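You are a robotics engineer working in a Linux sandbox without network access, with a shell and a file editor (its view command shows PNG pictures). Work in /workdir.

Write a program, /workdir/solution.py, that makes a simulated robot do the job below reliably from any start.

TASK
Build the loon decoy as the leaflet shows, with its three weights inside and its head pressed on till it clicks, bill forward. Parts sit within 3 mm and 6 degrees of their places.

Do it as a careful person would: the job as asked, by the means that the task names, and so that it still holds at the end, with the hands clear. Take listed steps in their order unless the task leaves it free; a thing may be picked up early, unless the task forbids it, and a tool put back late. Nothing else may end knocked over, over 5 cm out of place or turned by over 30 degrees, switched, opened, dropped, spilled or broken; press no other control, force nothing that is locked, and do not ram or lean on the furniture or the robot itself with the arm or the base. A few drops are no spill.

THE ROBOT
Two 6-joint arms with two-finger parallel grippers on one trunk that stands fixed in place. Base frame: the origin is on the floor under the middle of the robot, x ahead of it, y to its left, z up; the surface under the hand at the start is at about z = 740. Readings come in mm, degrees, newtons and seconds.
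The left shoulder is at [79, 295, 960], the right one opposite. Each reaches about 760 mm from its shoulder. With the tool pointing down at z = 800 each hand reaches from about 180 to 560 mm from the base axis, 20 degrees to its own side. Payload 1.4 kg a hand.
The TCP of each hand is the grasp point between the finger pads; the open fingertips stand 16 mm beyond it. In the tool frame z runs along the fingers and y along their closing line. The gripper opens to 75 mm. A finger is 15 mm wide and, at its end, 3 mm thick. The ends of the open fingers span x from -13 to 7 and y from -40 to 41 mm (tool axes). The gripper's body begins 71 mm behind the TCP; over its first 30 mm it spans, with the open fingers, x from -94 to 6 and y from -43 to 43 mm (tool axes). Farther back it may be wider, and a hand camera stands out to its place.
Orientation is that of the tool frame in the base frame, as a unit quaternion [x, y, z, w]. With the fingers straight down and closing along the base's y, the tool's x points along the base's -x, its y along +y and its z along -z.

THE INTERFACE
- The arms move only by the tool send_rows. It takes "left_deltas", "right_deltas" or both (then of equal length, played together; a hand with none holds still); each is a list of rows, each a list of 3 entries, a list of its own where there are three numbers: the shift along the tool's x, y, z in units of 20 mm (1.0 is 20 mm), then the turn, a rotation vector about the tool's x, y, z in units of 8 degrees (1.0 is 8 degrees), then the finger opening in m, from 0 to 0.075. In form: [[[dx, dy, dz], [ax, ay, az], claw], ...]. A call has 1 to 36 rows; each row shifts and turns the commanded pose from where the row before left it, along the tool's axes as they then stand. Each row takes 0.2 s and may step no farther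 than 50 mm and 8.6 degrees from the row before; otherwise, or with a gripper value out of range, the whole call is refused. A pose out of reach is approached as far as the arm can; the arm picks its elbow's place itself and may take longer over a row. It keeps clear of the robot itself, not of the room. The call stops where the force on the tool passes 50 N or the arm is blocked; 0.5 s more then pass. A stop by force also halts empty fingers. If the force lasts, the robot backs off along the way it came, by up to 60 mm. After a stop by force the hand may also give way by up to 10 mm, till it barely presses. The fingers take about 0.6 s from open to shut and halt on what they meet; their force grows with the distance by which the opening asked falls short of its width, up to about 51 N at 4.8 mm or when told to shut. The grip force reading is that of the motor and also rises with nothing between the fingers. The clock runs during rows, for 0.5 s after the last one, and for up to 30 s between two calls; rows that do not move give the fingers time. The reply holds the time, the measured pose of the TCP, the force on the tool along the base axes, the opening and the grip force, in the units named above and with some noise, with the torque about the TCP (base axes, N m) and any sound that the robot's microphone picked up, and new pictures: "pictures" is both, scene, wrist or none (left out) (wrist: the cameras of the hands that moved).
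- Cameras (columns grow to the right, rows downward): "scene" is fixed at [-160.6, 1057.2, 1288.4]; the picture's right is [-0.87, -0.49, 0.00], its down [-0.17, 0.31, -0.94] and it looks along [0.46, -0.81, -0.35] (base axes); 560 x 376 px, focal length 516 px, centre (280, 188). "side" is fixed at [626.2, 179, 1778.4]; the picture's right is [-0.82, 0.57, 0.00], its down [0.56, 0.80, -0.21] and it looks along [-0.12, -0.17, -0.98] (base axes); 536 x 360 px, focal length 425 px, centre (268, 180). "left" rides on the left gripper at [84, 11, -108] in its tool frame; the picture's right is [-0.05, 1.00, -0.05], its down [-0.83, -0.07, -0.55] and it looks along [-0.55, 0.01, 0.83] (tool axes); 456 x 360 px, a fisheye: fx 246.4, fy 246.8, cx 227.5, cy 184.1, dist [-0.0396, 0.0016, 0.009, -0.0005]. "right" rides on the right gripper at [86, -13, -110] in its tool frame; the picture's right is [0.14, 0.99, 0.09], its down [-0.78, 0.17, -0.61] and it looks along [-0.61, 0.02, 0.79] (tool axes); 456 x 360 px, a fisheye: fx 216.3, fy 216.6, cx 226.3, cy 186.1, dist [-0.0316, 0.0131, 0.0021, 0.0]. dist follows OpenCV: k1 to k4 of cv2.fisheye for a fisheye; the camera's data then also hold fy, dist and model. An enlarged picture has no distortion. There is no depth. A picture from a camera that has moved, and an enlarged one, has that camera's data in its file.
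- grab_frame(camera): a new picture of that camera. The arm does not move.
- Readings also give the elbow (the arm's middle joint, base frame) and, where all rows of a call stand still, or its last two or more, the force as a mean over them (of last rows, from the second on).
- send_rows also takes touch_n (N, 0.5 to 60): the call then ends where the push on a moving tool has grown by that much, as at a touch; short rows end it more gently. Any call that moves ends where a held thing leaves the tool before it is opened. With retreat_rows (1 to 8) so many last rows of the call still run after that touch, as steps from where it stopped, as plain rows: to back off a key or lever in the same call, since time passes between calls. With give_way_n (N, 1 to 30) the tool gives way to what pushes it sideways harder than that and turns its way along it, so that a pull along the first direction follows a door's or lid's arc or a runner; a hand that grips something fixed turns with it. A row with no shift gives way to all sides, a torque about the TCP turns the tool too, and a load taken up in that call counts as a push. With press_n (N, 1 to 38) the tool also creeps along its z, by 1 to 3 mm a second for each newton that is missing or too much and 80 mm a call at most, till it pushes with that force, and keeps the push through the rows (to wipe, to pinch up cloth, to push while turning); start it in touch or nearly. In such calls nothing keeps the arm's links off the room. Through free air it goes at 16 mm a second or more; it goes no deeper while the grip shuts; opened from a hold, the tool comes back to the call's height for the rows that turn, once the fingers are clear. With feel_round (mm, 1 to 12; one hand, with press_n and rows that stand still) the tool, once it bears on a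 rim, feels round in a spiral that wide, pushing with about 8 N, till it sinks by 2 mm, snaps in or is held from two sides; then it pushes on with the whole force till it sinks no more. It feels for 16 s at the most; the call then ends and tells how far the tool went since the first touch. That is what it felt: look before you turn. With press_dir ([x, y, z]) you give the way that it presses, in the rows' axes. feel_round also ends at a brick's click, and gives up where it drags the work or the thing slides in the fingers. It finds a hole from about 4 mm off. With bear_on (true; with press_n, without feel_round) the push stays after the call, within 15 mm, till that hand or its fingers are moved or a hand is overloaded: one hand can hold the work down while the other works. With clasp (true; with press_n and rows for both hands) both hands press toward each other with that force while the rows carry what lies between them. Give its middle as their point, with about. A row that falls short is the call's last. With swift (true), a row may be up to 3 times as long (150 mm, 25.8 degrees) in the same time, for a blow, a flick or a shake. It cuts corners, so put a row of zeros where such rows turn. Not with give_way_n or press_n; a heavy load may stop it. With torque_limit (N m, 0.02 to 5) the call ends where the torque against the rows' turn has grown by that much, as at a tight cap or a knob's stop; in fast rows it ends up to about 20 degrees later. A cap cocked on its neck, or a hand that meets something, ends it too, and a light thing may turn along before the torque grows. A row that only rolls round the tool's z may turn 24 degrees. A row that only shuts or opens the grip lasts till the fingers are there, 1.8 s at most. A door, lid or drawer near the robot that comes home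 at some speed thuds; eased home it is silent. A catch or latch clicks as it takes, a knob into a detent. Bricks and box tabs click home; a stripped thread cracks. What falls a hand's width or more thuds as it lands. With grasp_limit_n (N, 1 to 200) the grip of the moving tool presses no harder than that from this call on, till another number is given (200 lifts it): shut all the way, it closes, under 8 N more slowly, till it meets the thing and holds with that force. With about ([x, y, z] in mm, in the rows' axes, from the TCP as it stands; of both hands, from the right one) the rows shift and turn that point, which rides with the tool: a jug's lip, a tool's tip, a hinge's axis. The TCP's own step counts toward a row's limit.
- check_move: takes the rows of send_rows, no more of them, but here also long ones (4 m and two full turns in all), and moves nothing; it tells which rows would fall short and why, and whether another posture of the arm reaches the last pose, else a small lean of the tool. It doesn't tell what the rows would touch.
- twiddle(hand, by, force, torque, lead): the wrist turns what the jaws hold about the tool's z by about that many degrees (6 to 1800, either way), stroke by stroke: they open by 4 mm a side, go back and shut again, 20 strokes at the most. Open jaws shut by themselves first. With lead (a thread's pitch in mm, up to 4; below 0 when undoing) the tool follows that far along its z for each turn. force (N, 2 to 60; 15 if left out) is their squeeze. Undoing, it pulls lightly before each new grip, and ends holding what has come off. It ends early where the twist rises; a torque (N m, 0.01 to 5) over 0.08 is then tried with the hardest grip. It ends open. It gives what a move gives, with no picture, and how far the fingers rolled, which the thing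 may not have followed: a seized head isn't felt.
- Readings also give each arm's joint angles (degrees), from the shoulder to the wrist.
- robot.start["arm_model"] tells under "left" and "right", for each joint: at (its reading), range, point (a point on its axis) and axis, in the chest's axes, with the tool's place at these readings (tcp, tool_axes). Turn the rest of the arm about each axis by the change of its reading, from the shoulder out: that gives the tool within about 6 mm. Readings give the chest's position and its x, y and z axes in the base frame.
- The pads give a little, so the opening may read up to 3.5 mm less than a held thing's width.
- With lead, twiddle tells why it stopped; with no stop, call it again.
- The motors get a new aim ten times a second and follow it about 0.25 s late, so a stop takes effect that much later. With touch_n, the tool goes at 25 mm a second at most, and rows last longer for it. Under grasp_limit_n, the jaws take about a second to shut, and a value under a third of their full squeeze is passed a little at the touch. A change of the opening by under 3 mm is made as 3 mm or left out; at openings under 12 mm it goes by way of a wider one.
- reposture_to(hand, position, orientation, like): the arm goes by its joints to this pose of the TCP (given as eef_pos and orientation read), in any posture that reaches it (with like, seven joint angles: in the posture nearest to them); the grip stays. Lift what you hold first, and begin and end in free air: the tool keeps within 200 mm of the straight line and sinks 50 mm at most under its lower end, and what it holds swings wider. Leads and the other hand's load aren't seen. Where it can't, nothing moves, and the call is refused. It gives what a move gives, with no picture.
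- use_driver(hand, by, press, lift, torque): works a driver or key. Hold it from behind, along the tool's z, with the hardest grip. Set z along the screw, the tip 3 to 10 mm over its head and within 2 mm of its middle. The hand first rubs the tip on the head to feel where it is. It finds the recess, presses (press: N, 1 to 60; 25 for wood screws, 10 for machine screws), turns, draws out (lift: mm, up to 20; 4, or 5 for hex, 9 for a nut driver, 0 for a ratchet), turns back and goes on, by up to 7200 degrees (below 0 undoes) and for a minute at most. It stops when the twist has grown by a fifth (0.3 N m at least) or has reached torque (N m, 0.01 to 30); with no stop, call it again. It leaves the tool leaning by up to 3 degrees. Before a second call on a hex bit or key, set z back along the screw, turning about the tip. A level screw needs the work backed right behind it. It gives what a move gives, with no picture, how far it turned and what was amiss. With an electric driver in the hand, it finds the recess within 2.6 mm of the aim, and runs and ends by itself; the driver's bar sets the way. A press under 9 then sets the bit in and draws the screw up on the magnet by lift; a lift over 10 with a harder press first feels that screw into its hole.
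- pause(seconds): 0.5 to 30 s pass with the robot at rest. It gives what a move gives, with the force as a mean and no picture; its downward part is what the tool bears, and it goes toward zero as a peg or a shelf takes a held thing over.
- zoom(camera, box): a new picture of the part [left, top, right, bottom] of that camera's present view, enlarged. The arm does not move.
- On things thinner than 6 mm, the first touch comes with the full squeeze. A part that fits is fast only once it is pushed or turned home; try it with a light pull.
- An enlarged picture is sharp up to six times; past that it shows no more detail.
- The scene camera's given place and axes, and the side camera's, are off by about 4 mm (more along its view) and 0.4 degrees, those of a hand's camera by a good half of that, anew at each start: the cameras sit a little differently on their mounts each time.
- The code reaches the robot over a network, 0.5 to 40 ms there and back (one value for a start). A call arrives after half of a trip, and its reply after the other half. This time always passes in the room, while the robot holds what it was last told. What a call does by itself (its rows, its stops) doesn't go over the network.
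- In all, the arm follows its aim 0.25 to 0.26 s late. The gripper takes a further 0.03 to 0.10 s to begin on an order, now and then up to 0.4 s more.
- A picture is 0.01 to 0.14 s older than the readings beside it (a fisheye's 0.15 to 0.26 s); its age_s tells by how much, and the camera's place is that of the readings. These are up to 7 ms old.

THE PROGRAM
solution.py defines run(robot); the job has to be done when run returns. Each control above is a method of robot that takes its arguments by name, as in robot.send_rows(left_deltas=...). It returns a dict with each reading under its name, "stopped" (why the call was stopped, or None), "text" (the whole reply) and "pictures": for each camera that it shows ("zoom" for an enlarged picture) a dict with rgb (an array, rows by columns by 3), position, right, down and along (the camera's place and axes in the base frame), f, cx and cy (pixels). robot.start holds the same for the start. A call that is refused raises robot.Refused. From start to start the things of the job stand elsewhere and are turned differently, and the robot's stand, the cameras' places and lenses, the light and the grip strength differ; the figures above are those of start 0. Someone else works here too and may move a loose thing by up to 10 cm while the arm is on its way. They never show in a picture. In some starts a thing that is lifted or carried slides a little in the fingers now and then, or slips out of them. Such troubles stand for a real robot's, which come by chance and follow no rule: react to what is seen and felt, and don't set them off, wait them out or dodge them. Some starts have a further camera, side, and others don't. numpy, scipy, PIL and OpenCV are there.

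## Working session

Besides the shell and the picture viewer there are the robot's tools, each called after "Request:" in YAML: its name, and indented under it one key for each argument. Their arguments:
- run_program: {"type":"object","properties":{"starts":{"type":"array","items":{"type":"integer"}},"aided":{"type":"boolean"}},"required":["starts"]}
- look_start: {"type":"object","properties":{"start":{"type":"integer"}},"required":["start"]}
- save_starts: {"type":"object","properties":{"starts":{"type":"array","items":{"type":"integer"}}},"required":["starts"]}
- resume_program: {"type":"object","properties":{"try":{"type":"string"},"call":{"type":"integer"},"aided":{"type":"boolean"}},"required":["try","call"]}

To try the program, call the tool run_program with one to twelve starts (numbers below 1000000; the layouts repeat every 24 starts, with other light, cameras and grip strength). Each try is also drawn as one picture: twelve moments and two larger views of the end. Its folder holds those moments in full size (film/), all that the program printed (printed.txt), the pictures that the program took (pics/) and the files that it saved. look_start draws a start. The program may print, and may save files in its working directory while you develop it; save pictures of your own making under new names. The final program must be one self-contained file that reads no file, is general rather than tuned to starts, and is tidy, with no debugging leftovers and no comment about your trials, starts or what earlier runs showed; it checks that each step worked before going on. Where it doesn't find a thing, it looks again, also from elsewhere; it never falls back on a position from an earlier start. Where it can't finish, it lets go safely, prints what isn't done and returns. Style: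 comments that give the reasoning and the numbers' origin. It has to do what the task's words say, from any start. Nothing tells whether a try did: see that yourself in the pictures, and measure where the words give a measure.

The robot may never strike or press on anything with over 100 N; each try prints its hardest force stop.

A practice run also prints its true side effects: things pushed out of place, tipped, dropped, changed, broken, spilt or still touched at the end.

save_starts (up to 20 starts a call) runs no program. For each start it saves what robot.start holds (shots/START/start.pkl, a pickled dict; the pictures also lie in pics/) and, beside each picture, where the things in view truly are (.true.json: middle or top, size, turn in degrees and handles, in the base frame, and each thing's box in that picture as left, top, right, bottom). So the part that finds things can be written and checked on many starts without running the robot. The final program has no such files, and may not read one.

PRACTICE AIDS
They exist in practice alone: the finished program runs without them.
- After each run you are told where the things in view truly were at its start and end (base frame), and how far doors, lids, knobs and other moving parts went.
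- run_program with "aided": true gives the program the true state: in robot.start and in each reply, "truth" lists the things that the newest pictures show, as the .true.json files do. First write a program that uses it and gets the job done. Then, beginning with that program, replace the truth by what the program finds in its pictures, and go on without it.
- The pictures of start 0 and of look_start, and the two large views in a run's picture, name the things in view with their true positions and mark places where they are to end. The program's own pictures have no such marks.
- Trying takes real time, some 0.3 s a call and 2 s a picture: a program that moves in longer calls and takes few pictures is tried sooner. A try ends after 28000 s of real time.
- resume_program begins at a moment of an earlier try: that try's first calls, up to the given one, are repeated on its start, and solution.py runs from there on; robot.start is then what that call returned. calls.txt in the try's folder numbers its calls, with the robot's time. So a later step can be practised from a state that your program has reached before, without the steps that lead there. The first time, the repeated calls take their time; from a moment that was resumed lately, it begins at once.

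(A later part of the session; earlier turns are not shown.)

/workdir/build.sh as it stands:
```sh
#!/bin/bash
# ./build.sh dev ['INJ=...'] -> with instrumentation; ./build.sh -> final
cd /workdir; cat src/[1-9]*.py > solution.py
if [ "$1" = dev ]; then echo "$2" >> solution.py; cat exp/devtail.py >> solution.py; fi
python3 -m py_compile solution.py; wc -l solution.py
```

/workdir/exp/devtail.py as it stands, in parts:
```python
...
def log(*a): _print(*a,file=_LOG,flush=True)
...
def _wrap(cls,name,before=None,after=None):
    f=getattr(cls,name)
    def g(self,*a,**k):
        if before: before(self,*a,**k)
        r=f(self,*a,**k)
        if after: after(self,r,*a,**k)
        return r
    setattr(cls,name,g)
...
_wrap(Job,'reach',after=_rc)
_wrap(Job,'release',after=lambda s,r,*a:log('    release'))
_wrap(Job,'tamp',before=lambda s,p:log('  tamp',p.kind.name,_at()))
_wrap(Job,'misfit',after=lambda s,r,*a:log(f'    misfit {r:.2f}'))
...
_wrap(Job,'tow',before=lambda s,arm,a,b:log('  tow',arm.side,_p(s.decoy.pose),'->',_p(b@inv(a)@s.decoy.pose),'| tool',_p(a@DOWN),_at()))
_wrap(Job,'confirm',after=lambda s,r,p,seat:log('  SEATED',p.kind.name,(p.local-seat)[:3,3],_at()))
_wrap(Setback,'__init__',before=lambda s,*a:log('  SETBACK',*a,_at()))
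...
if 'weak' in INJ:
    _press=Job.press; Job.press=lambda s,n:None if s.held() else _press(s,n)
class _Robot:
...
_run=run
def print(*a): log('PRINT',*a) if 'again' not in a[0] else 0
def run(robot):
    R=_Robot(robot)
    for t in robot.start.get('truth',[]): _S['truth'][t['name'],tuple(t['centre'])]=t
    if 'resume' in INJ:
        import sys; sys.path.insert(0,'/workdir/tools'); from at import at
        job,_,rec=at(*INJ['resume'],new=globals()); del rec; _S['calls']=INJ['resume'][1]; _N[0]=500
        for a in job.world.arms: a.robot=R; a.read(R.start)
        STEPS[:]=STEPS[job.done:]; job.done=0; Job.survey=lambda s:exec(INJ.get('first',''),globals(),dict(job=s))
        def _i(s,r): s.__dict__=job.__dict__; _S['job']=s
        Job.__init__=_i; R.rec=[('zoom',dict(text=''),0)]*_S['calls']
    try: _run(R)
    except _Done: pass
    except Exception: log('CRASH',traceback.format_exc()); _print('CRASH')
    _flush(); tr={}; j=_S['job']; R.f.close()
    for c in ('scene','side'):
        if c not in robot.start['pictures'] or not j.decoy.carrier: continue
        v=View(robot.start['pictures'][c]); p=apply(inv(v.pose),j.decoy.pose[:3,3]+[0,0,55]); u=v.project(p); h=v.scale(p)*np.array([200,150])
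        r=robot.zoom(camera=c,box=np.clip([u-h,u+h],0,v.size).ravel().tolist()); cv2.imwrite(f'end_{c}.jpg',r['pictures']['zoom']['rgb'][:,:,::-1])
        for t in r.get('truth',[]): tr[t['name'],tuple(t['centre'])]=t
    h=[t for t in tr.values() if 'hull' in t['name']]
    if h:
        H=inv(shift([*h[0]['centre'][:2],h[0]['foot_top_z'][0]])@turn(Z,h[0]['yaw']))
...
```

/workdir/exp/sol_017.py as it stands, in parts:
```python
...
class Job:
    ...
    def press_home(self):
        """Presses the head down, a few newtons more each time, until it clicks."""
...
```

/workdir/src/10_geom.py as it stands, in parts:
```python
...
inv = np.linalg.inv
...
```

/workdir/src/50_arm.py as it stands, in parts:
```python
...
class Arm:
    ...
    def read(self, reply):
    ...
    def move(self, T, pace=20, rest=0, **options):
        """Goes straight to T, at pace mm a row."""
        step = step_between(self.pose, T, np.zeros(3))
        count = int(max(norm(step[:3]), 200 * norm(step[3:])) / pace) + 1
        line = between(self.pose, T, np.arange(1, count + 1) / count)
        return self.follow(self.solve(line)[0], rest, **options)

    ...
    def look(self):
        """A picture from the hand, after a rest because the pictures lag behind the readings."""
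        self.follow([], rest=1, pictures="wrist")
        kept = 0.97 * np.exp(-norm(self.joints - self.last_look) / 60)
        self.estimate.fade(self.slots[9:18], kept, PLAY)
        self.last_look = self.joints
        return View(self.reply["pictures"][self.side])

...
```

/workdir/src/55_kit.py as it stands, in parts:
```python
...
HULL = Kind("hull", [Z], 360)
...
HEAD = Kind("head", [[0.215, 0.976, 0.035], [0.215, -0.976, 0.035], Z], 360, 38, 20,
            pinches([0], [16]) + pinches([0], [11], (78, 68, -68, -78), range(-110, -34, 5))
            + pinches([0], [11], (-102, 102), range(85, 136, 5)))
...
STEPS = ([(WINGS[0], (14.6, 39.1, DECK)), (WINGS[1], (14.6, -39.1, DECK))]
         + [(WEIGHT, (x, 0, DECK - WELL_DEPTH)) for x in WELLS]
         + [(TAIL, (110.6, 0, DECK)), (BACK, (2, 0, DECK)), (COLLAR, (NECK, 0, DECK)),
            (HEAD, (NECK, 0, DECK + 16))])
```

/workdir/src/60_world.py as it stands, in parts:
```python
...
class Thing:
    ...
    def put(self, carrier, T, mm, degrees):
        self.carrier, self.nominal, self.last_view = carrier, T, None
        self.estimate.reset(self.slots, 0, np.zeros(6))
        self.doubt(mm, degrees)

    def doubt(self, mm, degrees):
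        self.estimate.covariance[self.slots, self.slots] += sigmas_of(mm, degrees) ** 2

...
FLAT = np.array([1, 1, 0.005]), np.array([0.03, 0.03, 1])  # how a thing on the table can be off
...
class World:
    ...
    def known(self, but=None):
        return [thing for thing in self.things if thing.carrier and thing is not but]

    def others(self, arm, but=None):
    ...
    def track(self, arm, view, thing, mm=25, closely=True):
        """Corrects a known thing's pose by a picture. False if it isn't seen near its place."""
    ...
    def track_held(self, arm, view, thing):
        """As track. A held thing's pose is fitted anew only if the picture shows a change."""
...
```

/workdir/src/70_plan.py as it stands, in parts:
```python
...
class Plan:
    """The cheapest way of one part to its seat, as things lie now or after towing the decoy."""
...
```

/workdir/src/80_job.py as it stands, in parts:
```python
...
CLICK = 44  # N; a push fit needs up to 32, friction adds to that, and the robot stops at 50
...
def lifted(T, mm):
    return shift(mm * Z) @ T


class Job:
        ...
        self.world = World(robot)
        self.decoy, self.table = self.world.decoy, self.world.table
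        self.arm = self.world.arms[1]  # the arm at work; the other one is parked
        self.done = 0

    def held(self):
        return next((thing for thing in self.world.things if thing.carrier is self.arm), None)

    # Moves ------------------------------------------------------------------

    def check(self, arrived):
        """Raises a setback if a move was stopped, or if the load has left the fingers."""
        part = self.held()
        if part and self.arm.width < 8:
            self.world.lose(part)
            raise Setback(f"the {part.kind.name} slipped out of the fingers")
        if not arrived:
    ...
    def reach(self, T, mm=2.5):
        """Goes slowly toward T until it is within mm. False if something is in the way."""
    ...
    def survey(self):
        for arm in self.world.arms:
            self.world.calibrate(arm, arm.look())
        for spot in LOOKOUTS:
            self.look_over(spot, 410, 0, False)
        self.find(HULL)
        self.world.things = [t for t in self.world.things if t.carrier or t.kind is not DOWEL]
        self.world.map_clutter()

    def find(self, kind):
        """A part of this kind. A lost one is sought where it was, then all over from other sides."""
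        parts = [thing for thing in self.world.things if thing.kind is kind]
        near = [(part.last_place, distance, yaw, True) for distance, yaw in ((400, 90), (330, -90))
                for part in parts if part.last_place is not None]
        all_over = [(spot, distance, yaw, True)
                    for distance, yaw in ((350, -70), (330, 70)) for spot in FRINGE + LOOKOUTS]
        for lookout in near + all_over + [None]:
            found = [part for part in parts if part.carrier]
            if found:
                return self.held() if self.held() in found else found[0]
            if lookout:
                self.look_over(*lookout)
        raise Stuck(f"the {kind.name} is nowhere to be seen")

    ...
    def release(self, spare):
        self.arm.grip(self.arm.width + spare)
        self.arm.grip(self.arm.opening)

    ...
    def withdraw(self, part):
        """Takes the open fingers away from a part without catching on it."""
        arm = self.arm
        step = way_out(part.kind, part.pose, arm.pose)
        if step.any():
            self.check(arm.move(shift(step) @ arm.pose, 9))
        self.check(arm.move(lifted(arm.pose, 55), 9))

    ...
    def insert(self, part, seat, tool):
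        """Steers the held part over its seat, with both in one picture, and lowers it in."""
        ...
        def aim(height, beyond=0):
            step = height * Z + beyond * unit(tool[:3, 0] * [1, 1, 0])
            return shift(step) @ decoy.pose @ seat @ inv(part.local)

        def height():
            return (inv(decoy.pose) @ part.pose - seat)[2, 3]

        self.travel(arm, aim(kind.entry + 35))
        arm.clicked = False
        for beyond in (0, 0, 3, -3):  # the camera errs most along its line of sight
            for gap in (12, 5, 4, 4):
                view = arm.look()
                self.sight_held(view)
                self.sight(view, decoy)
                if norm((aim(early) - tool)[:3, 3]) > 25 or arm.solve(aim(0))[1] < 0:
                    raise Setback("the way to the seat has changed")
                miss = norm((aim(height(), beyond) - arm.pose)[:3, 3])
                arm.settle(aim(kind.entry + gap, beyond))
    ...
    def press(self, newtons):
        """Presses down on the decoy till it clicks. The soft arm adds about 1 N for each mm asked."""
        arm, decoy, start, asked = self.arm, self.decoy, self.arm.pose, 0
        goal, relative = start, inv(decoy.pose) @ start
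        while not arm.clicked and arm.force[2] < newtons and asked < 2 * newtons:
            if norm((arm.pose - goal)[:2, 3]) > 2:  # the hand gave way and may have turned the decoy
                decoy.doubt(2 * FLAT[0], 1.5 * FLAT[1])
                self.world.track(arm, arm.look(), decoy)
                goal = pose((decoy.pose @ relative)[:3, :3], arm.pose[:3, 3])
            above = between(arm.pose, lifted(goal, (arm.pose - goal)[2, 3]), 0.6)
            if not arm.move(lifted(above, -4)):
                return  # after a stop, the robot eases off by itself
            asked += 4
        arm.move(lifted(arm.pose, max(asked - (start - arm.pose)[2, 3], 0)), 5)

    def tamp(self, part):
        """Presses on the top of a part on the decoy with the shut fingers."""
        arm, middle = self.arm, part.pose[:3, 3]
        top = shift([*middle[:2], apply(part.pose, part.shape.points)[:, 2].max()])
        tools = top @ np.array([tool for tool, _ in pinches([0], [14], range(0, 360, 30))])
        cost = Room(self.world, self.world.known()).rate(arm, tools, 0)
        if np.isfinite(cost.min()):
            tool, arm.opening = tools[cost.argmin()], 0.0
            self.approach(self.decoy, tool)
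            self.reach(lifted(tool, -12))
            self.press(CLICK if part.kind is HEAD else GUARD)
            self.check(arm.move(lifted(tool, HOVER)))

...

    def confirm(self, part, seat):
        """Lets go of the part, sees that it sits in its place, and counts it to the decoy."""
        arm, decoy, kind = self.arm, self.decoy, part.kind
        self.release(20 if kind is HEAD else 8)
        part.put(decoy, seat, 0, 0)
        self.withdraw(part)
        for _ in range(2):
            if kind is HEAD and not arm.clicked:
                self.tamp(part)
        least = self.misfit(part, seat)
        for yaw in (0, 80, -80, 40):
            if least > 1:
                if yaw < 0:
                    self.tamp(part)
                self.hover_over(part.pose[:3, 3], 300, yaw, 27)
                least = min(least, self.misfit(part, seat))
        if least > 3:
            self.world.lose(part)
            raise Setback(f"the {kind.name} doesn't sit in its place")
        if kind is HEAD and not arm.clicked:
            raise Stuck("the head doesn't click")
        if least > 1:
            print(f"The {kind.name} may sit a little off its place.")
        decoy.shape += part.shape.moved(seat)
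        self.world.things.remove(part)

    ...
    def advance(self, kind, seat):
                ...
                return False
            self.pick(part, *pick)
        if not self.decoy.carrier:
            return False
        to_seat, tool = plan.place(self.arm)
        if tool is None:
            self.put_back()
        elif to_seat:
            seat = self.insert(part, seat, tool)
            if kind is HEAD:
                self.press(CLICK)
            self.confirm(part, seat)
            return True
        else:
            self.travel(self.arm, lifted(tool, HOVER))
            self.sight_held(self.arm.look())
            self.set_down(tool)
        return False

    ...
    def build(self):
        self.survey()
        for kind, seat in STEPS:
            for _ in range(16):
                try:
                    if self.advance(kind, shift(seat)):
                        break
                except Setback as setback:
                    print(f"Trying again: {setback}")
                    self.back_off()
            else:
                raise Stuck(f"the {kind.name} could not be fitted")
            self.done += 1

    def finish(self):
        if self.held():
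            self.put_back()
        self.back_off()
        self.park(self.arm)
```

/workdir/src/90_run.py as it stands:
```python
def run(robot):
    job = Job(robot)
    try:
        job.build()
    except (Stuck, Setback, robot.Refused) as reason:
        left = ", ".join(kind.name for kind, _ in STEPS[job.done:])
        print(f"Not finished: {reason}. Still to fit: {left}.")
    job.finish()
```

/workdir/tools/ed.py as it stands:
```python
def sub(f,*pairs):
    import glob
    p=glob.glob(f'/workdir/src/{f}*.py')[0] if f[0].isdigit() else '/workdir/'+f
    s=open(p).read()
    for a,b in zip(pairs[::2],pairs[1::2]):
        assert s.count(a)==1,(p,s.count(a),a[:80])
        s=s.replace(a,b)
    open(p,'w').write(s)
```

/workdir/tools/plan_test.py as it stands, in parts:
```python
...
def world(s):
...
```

```bash
cd /workdir && cat > /tmp/e.py <<'E'
exec(open('tools/ed.py').read())
sub('60','''        return [thing for thing in self.things if thing.carrier and thing is not but]
''','''        """The things whose places are known. What sits on a lost decoy is lost with it."""
        return [thing for thing in self.things if thing.carrier and thing is not but
                and (thing.carrier is not self.decoy or self.decoy.carrier)]
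''')
sub('80','''                return self.held() if self.held() in found else found[0]
''','''                return min(found, key=lambda part: part.carrier is self.table)  # first one under way
''','''    def confirm(self, part, seat):
        """Lets go of the part, sees that it sits in its place, and counts it to the decoy."""
        arm, decoy, kind = self.arm, self.decoy, part.kind
        self.release(20 if kind is HEAD else 8)
        part.put(decoy, seat, 0, 0)
        self.withdraw(part)
        for _ in range(2):
            if kind is HEAD and not arm.clicked:
                self.tamp(part)
''','''    def confirm(self, part):
        """Sees that a part on the decoy sits in its place, and counts it to the decoy."""
        arm, decoy, kind, seat = self.arm, self.decoy, part.kind, part.nominal
        for _ in range(2):
            if kind is HEAD and not arm.clicked:
                self.tamp(part)
''','''        if kind is HEAD and not arm.clicked:
            raise Stuck''','''        if kind is HEAD and not (arm.clicked or self.arm.clicked):
            raise Stuck''',
'''        self.find(HULL)
        plan = Plan(self.world, part, seat)
''','''        self.find(HULL)
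        if part.carrier is self.decoy:
            self.confirm(part)
            return True
        plan = Plan(self.world, part, seat)
''','''            self.confirm(part, seat)
            return True
''','''            self.release(20 if kind is HEAD else 8)
            part.put(self.decoy, seat, 0, 0)
            self.withdraw(part)
''','for _ in range(16):','for _ in range(18):',
'''    def finish(self):
        if self.held():''','''    def finish(self):
        """Lays down what is still held, and gets the hand clear."""
        if self.held():''')
open('src/90_run.py','w').write('''def run(robot):
    job = Job(robot)
    try:
        job.build()
    except Exception as reason:  # whatever went wrong, the hand has to let go safely
        left = ", ".join(kind.name for kind, _ in STEPS[job.done:])
        print(f"Not finished: {reason}. Still to fit: {left}.")
    for _ in range(3):
        try:
            job.finish()
            break
        except (Setback, robot.Refused) as reason:
            print(f"The hand isn't clear yet: {reason}.")
''')
s=open('exp/devtail.py').read()
s=s.replace("def print(*a): log('PRINT',*a) if 'again' not in a[0] else 0","""def print(*a):
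    import sys; e=sys.exc_info()[1]
    if e and not isinstance(e,(Setback,Stuck)): log('CRASH',traceback.format_exc())
    if 'again' not in a[0]: log('PRINT',*a)""").replace("_wrap(Job,'release',after=lambda s,r,*a:log('    release'))\n","").replace("after=lambda s,r,p,seat:log('  SEATED',p.kind.name,(p.local-seat)","after=lambda s,r,p:log('  SEATED',p.kind.name,(p.local-p.nominal)")
open('exp/devtail.py','w').write(s)
E
python3 /tmp/e.py; grep -h -B3 -A6 "reach False.*in hull" runs/031_start2{06,12}/log.txt | grep -v "^      k" | cut -c1-200; grep -h PRESS runs/03[01]*/log.txt; grep -h misfit runs/03[01]*/log.txt | awk '{print $2}' | sort -n | tail -12 | tr '\n' ' '
```

```text
  set_down [ 428. -178.  761.] yaw -11 tilt 84 | tool [ 427. -183.  773.] yaw -102 tilt 42 [c415 cpu85]
    reach False [-0.8 -3.1  7.2] in hull [ -20.2 -237.7   26.6] F [5.7, 0.7, 8.8]
ADVANCE head [c420 cpu85]
  pick right [ 427. -180.  763.] yaw -12 tilt 88 | tool [ 423. -198.  771.] yaw 78 tilt 48 roll -0 pad [ 0.  0. 11.] slack 42 [c420 cpu90]
--
    reach False [-0.6  0.4  5.2] in hull [-95.5   0.5  60.7] F [1.5, -1.5, 9.5]
    ! heard: snap
  PRESS [9, '*7', 6]
--
    reach False [-1.5  1.2  7. ] in hull [-97.1   0.1  62.4] F [0.1, -1.3, 9.9]
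    ! heard: snap
  PRESS [10, 15, '*14', 14]
  PRESS [16, '*14', 13]
  PRESS [11, 18, '*18', 13]
  PRESS [12, 16, 21, '*20', 12]
  PRESS [10, 13, 16, 14, '*15', 11]
  PRESS [8, 8]
  PRESS [6, '*12', 7]
  PRESS [12, '*13', 14]
  PRESS [9, 15, 19, '*17', 10]
  PRESS [11, '*10', 10]
  PRESS [9, '*7', 6]
  PRESS [10, 14, '*13', 8]
  PRESS [10, 15, '*14', 14]
  PRESS [6, 5]
  PRESS [8, '*9', 10]
  PRESS [4, 6]
  PRESS [12, 17, 19, 22, 18, '*24', 11]
  PRESS [10, 14, 17, 16, '*22', 9]
  PRESS [8, 8]
0.65 0.67 0.67 0.73 0.73 0.74 0.78 0.82 0.82 0.94 0.96 1.28 
```

```bash
cd /workdir && cat > /tmp/e.py <<'E'
exec(open('tools/ed.py').read())
sub('80','''    # Moves ----''','''    def clicked(self):
        return any(arm.clicked for arm in self.world.arms)

    # Moves ----''',
'''        arm.clicked = False
''','''        for either in self.world.arms:
            either.clicked = False
''','while not arm.clicked and','while not self.clicked() and',
'''        arm, decoy, kind, seat = self.arm, self.decoy, part.kind, part.nominal
        for _ in range(2):
            if kind is HEAD and not arm.clicked:
''','''        decoy, kind, seat = self.decoy, part.kind, part.nominal
        for _ in range(2):
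            if kind is HEAD and not self.clicked():
''','''        if least > 3:
''','''        if least > 3 and not self.clicked():
''','not (arm.clicked or self.arm.clicked):','not self.clicked():')
E
python3 /tmp/e.py; ./build.sh dev "INJ=dict(weak=True,steps=[7,8])"; cd /tmp/sm && OMP_NUM_THREADS=1 timeout 500 python3 /workdir/tools/smoke.py 2>&1 | tail -4
```

```text
2059 solution.py
/workdir/tools/smoke.py:27: SyntaxWarning: invalid escape sequence '\^'
  os.system("grep -E 'FOUND|SEATED|SETB|STUCK' log.txt | awk '{print $1,$2}' | tr '\n' ' '; echo; grep -A60 CRASH log.txt | grep -v '\^\^' | tail -12 | cut -c1-160")
FOUND wing+ FOUND hull FOUND collar FOUND weight FOUND dowel FOUND dowel FOUND dowel SETBACK the FOUND wing- 
```

Request:
run_program:
  starts: [202,217,218,212]
  aided: true

```text
start 202: the program ran to its end; ended at 267 s after 180 calls; force stops 0; side effects: none; picture: runs/039_start202/film.png
truly, at the start (base frame, mm): decoy hull middle [387.0, -146.0, 772.0], turned -26.0 degrees; decoy wing middle [523.0, 145.0, 746.0], turned -72.0 degrees; decoy wing middle [377.0, 152.0, 746.0], turned -120.0 degrees; ballast weight middle [400.0, -352.0, 747.0], turned -7.0 degrees; ballast weight middle [235.0, -241.0, 747.0], turned -173.0 degrees; ballast weight middle [561.0, -155.0, 747.0], turned 91.0 degrees; decoy back middle [604.0, 74.0, 756.0], turned -94.0 degrees; decoy tail middle [445.0, -310.0, 745.0], turned -106.0 degrees; striped collar middle [498.0, -392.0, 741.0], turned 169.0 degrees; decoy head middle [307.0, -526.0, 746.0], turned -140.0 degrees; reel rung middle [408.0, 303.0, 764.0], turned -109.0 degrees; reel rung middle [490.0, 340.0, 764.0], turned -80.0 degrees
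truly, at the end (base frame, mm): decoy hull middle [387.0, -147.0, 772.0], turned -25.0 degrees; decoy wing middle [523.0, 145.0, 746.0], turned -72.0 degrees; decoy wing middle [377.0, 152.0, 746.0], turned -120.0 degrees; ballast weight middle [400.0, -352.0, 747.0], turned -7.0 degrees; ballast weight middle [235.0, -241.0, 747.0], turned -173.0 degrees; ballast weight middle [561.0, -155.0, 747.0], turned 91.0 degrees; decoy back middle [604.0, 74.0, 756.0], turned -94.0 degrees; decoy tail middle [445.0, -310.0, 745.0], turned -106.0 degrees; striped collar middle [301.0, -107.0, 781.0], turned 9.0 degrees; decoy head middle [273.0, -93.0, 824.0], turned -26.0 degrees; reel rung middle [456.0, 388.0, 764.0], turned -56.0 degrees; reel rung middle [408.0, 303.0, 764.0], turned -109.0 degrees; reel wall plate middle [498.0, 496.0, 796.0], turned -53.0 degrees
JUDGE FAIL ['wing', 'wing', 'weight', 'weight', 'weight', 'back', 'tail'] n9 worst 311.6 snap True done 2

start 217: the program ran to its end; ended at 457 s after 340 calls; force stops 2, the hardest at 53 N; side effects: none; picture: runs/039_start217/film.png
truly, at the start (base frame, mm): decoy hull middle [369.0, -114.0, 783.0], turned -141.0 degrees; decoy wing middle [530.0, 161.0, 757.0], turned -86.0 degrees; decoy wing middle [409.0, 121.0, 757.0], turned -99.0 degrees; ballast weight middle [570.0, -338.0, 758.0], turned -172.0 degrees; ballast weight middle [600.0, -277.0, 758.0], turned -68.0 degrees; ballast weight middle [283.0, -308.0, 758.0], turned -86.0 degrees; decoy back middle [615.0, -21.0, 767.0], turned -109.0 degrees; decoy tail middle [581.0, -170.0, 757.0], turned 102.0 degrees; striped collar middle [245.0, -444.0, 753.0], turned 154.0 degrees; decoy head middle [506.0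, -439.0, 758.0], turned 0.0 degrees; reel rung middle [432.0, 388.0, 775.0], turned -107.0 degrees; reel rung middle [457.0, 352.0, 775.0], turned -144.0 degrees; reel wall plate middle [507.0, 504.0, 808.0], turned -111.0 degrees; reel rung middle [597.0, 355.0, 775.0], turned -64.0 degrees; reel rung middle [587.0, 244.0, 775.0], turned -110.0 degrees; axle spacer middle [653.0, 450.0, 752.0], turned -111.0 degrees
truly, at the end (base frame, mm): decoy hull middle [289.0, -182.0, 783.0], turned -164.0 degrees; decoy wing middle [530.0, 161.0, 757.0], turned -86.0 degrees; decoy wing middle [409.0, 121.0, 757.0], turned -99.0 degrees; ballast weight middle [570.0, -338.0, 758.0], turned -172.0 degrees; ballast weight middle [600.0, -277.0, 758.0], turned -68.0 degrees; ballast weight middle [283.0, -308.0, 758.0], turned -86.0 degrees; decoy back middle [615.0, -21.0, 767.0], turned -109.0 degrees; decoy tail middle [581.0, -170.0, 757.0], turned 102.0 degrees; striped collar middle [380.0, -155.0, 793.0], turned 179.0 degrees; decoy head middle [413.0, -156.0, 835.0], turned 179.0 degrees; reel rung middle [432.0, 388.0, 775.0], turned -107.0 degrees; reel rung middle [457.0, 352.0, 775.0], turned -144.0 degrees; reel wall plate middle [507.0, 504.0, 808.0], turned -111.0 degrees
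JUDGE FAIL ['wing', 'wing', 'weight', 'weight', 'weight', 'back', 'tail', 'head'] n9 worst 410.9 snap True done 2

start 218: the program ran to its end; ended at 343 s after 257 calls; force stops 0; side effects: none; picture: runs/039_start218/film.png
truly, at the start (base frame, mm): decoy hull middle [506.0, -66.0, 770.0], turned -71.0 degrees; decoy wing middle [487.0, 207.0, 744.0], turned -81.0 degrees; decoy wing middle [346.0, 190.0, 744.0], turned -109.0 degrees; ballast weight middle [334.0, -357.0, 745.0], turned 9.0 degrees; ballast weight middle [316.0, -90.0, 745.0], turned 4.0 degrees; ballast weight middle [642.0, -205.0, 745.0], turned -109.0 degrees; decoy back middle [591.0, 188.0, 754.0], turned 125.0 degrees; decoy tail middle [623.0, -12.0, 744.0], turned -114.0 degrees; striped collar middle [344.0, -182.0, 740.0], turned -23.0 degrees; decoy head middle [580.0, -402.0, 745.0], turned 149.0 degrees; reel rung middle [371.0, 360.0, 762.0], turned -80.0 degrees; reel rung middle [432.0, 365.0, 762.0], turned -31.0 degrees; reel rung middle [377.0, 481.0, 762.0], turned -98.0 degrees; reel knob middle [549.0, 399.0, 742.0], turned -46.0 degrees; reel rung middle [523.0, 451.0, 762.0], turned -103.0 degrees
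truly, at the end (base frame, mm): decoy hull middle [525.0, -66.0, 770.0], turned -65.0 degrees; decoy wing middle [487.0, 207.0, 744.0], turned -81.0 degrees; decoy wing middle [346.0, 190.0, 744.0], turned -109.0 degrees; ballast weight middle [334.0, -357.0, 745.0], turned 9.0 degrees; ballast weight middle [316.0, -90.0, 745.0], turned 4.0 degrees; ballast weight middle [642.0, -205.0, 745.0], turned -109.0 degrees; decoy back middle [591.0, 188.0, 754.0], turned 125.0 degrees; decoy tail middle [623.0, -12.0, 744.0], turned -114.0 degrees; striped collar middle [485.0, 19.0, 780.0], turned 7.0 degrees; decoy head middle [473.0, 50.0, 822.0], turned -68.0 degrees; reel rung middle [377.0, 481.0, 762.0], turned -98.0 degrees; reel rung middle [371.0, 360.0, 762.0], turned -80.0 degrees; reel wall plate middle [441.0, 602.0, 795.0], turned -76.0 degrees; reel rung middle [432.0, 365.0, 762.0], turned -31.0 degrees
JUDGE FAIL ['wing', 'wing', 'weight', 'weight', 'weight', 'back', 'tail', 'head'] n9 worst 330.0 snap True done 2

start 212: the program ran to its end; ended at 308 s after 205 calls; force stops 0; side effects: none; picture: runs/039_start212/film.png
truly, at the start (base frame, mm): decoy hull middle [307.0, -22.0, 772.0], turned -5.0 degrees; decoy wing middle [528.0, 214.0, 745.0], turned -77.0 degrees; decoy wing middle [353.0, 178.0, 745.0], turned -65.0 degrees; ballast weight middle [496.0, -203.0, 747.0], turned -123.0 degrees; ballast weight middle [457.0, -340.0, 747.0], turned 1.0 degrees; ballast weight middle [306.0, -258.0, 747.0], turned -101.0 degrees; decoy back middle [629.0, 55.0, 756.0], turned 82.0 degrees; decoy tail middle [511.0, -60.0, 745.0], turned 49.0 degrees; striped collar middle [257.0, -267.0, 741.0], turned -56.0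 degrees; decoy head middle [501.0, -501.0, 746.0], turned -88.0 degrees; reel rung middle [466.0, 322.0, 763.0], turned -65.0 degrees; reel rung middle [396.0, 381.0, 763.0], turned -37.0 degrees
truly, at the end (base frame, mm): decoy hull middle [335.0, -42.0, 772.0], turned 50.0 degrees; decoy wing middle [528.0, 214.0, 745.0], turned -77.0 degrees; decoy wing middle [353.0, 178.0, 745.0], turned -65.0 degrees; ballast weight middle [496.0, -203.0, 747.0], turned -123.0 degrees; ballast weight middle [457.0, -340.0, 747.0], turned 1.0 degrees; ballast weight middle [306.0, -258.0, 747.0], turned -101.0 degrees; decoy back middle [629.0, 55.0, 756.0], turned 82.0 degrees; decoy tail middle [511.0, -60.0, 745.0], turned 49.0 degrees; striped collar middle [275.0, -115.0, 781.0], turned -61.0 degrees; decoy head middle [254.0, -139.0, 824.0], turned 50.0 degrees; reel rung middle [396.0, 381.0, 763.0], turned -37.0 degrees; reel wall plate middle [470.0, 568.0, 796.0], turned -88.0 degrees; reel rung middle [473.0, 408.0, 763.0], turned -114.0 degrees
JUDGE FAIL ['wing', 'wing', 'weight', 'weight', 'weight', 'back', 'tail'] n9 worst 310.5 snap True done 2
```

```bash
cd /workdir && python3 tools/sum.py 039; for d in runs/039*; do echo $d; awk '/tamp/{f=1} f' $d/log.txt | grep -v "^      k" | cut -c1-160 | head -14; done
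```

```text
039/202 co:PI+ he:PDPI- | hy-1/1 | FAIL ['wing', 'wing', 'weight', 'weight', 'weight', 'back', 'tail'] n9 worst 311.6 snap True done 2
039/212 co:PI+ he:TTPDPI- | hy0/1 | FAIL ['wing', 'wing', 'weight', 'weight', 'weight', 'back', 'tail'] n9 worst 310.5 snap True done 2
039/217 co:PI+ he:PBLPDPI-!L!! | hy-17/3 | FAIL ['wing', 'wing', 'weight', 'weight', 'weight', 'back', 'tail', 'head'] n9 worst 410.9 snap True done 2
      hull isn't where it was [c219]; hull lies otherwise than planned for [c253]; hull lies otherwise than planned for [c280]
039/218 co:PI+ he:PDPDPI- | hy-3/3 | FAIL ['wing', 'wing', 'weight', 'weight', 'weight', 'back', 'tail', 'head'] n9 worst 330.0 snap True done 2
runs/039_start202
  tamp head [c159 cpu34]
    reach True [ 0.9 -0.3  0.8] F [-0.1, 0.4, 0.9]
    ! stopped in row 3 (left hand): touch
    reach False [ 1.4 -2.3  7.2] F [0.9, -0.4, 17.7]
    ! heard: snap
  PRESS [18, '*19', 19]
    misfit 0.61
  SEATED head [-0.3  0.3  1.3] [c174 cpu34]
TRUTH wing [  0 322   0] -47/0; wing [-135  267    0] -95/0; weig [  98 -180    0] 18/0; weig [ -98 -149    0] -148/0; weig [161  66   0] 116/0; back [103 292  
JUDGE FAIL ['wing', 'wing', 'weight', 'weight', 'weight', 'back', 'tail'] n9 worst 311.6 snap True done 2
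END done 2 [c178 cpu34] pics 58
runs/039_start212
  tamp head [c183 cpu38]
    reach True [ 0.8  0.9 -0. ] F [0.7, -0.5, 1.1]
    ! stopped in row 3 (right hand): touch
    reach True [-1.2  0.3  3.6] F [1.0, 0.1, 9.9]
    ! heard: snap
  PRESS [10, '*17', 12]
    misfit 0.63
  SEATED head [-0.3  0.2  1.6] [c199 cpu39]
TRUTH wing [320  17   0] -127/0; wing [180 128   0] -115/0; weig [ -20 -227    0] -173/0; weig [-150 -285    0] -49/0; weig [-184 -117    0] -151/0; back [ 263 
JUDGE FAIL ['wing', 'wing', 'weight', 'weight', 'weight', 'back', 'tail'] n9 worst 310.5 snap True done 2
END done 2 [c203 cpu39] pics 62
runs/039_start217
  tamp head [c176 cpu46]
    reach True [ 0.6  1.1 -0.2] F [-3.1, -3.3, -1.4]
    reach False [3.9 3.3 6.8] F [2.6, 1.9, 11.7]
  PRESS [12, 16, 20, 25, 27, 27, 32, 38, 37, 38, 24, 1, -1, -1, 0, 0, 0, 1, 1, 0, 1, 1, 2, 0, 1, 0, 2, 1]
  tamp head [c216 cpu48]
    LOSE hull
  SETBACK the hull isn't where it was [c219 cpu48]
ADVANCE head [c220 cpu48]
  look_over [ 372.5 -109.8  743.9] 340 0 True [c220 cpu48]
    FOUND hull [ 272. -175.  744.] yaw -149 tilt 0
  tamp head [c225 cpu56]
    reach True [ 0.8 -0.9  0.3] F [-0.1, 1.1, 1.3]
    ! stopped in row 3 (right hand): touch
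    ! stopped in row 2 (right hand): touch
runs/039_start218
  tamp head [c196 cpu48]
    reach True [-0.8 -0.9  0.8] F [1.1, 0.6, 1.3]
    reach False [2.8 0.9 6.1] F [1.9, 0.6, 11.1]
    ! stopped in row 1 (right hand): the arm was blocked (hand on something outside)
  PRESS [11, 15, 19, 19, 20, 22, 21, 22, 24, 25, 24, 23, 22, 22, 21, 21, 20, 23, 29, 29, 31, 30, 29, 29, 30, 30, 31, 0]
  tamp head [c236 cpu52]
    reach True [ 0.3 -0.4  0.4] F [-0.3, 0.1, 0.4]
    ! heard: snap
    reach True [2.  0.9 2.4] F [-4.0, -4.8, 11.6]
  PRESS [12, 10]
    misfit 0.89
  SEATED head [-0.3 -0.2  1.5] [c251 cpu52]
TRUTH wing [-263   81    0] -16/0; wing [-308  -54    0] -44/0; weig [ 183 -296    0] 74/0; weig [ -67 -200    0] 69/0; weig [175  47   0] -44/0; back [-202  16
JUDGE FAIL ['wing', 'wing', 'weight', 'weight', 'weight', 'back', 'tail', 'head'] n9 worst 330.0 snap True done 2
```

```bash
cd /workdir && grep -c "tamp" runs/02[2-9]*/log.txt runs/03[01]*/log.txt | grep -v ":0"; grep -h PRESS runs/02[3-9]*/log.txt | awk '{print NF, $0}' | sort -n | tail -5; cat > /tmp/e.py <<'E'
exec(open('tools/ed.py').read())
sub('80','''            seat = self.insert(part, seat, tool)
            if kind is HEAD:
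                self.press(CLICK)
''','''            seat = self.insert(part, seat, tool)
            if kind is HEAD:
                self.press_home(part, seat)
''','''    def tamp(self, part):''','''    def press_home(self, part, seat):
        """Presses the held head on. If it jams without a click, it is eased up and aimed anew."""
        arm, decoy = self.arm, self.decoy
        for _ in range(4):
            self.press(CLICK)
            if self.clicked():
                break
            self.check(arm.move(lifted(arm.pose, 6), 3))
            view = arm.look()
            decoy.doubt(3 * FLAT[0], 2 * FLAT[1])
            self.world.track(arm, view, decoy)
            self.world.track_held(arm, view, part)
            home = decoy.pose @ seat @ inv(part.local)
            self.reach(lifted(home, 10))
            self.reach(home)

    def tamp(self, part):''','''        for _ in range(2):
            if kind is HEAD and not self.clicked():
                self.tamp(part)
''','''        if kind is HEAD and not self.clicked():
            self.tamp(part)
''')
s=open('exp/devtail.py').read()
s=s.replace("Job.press=lambda s,n:None if s.held() else _press(s,n)","_W=[2]; Job.press=lambda s,n:_W.append(_W.pop()-1) if _W[0]>0 else _press(s,n)")
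open('exp/devtail.py','w').write(s)
E
python3 /tmp/e.py; ./build.sh dev "INJ=dict(weak=True)"
```

```text
7   PRESS [-96.4  -0.   55.9] [5, '*5', 6]
8   PRESS [-94.8   0.5  57.1] [11, 14, '*15', 12]
8   PRESS [-95.8  -0.6  57.4] [11, 16, '*16', 15]
9   PRESS [-94.4   0.1  53.4] [12, 17, 19, '*19', 12]
10   PRESS [-96.4   1.7  55.9] [6, 10, 16, 20, '*19', 10]
2074 solution.py
```

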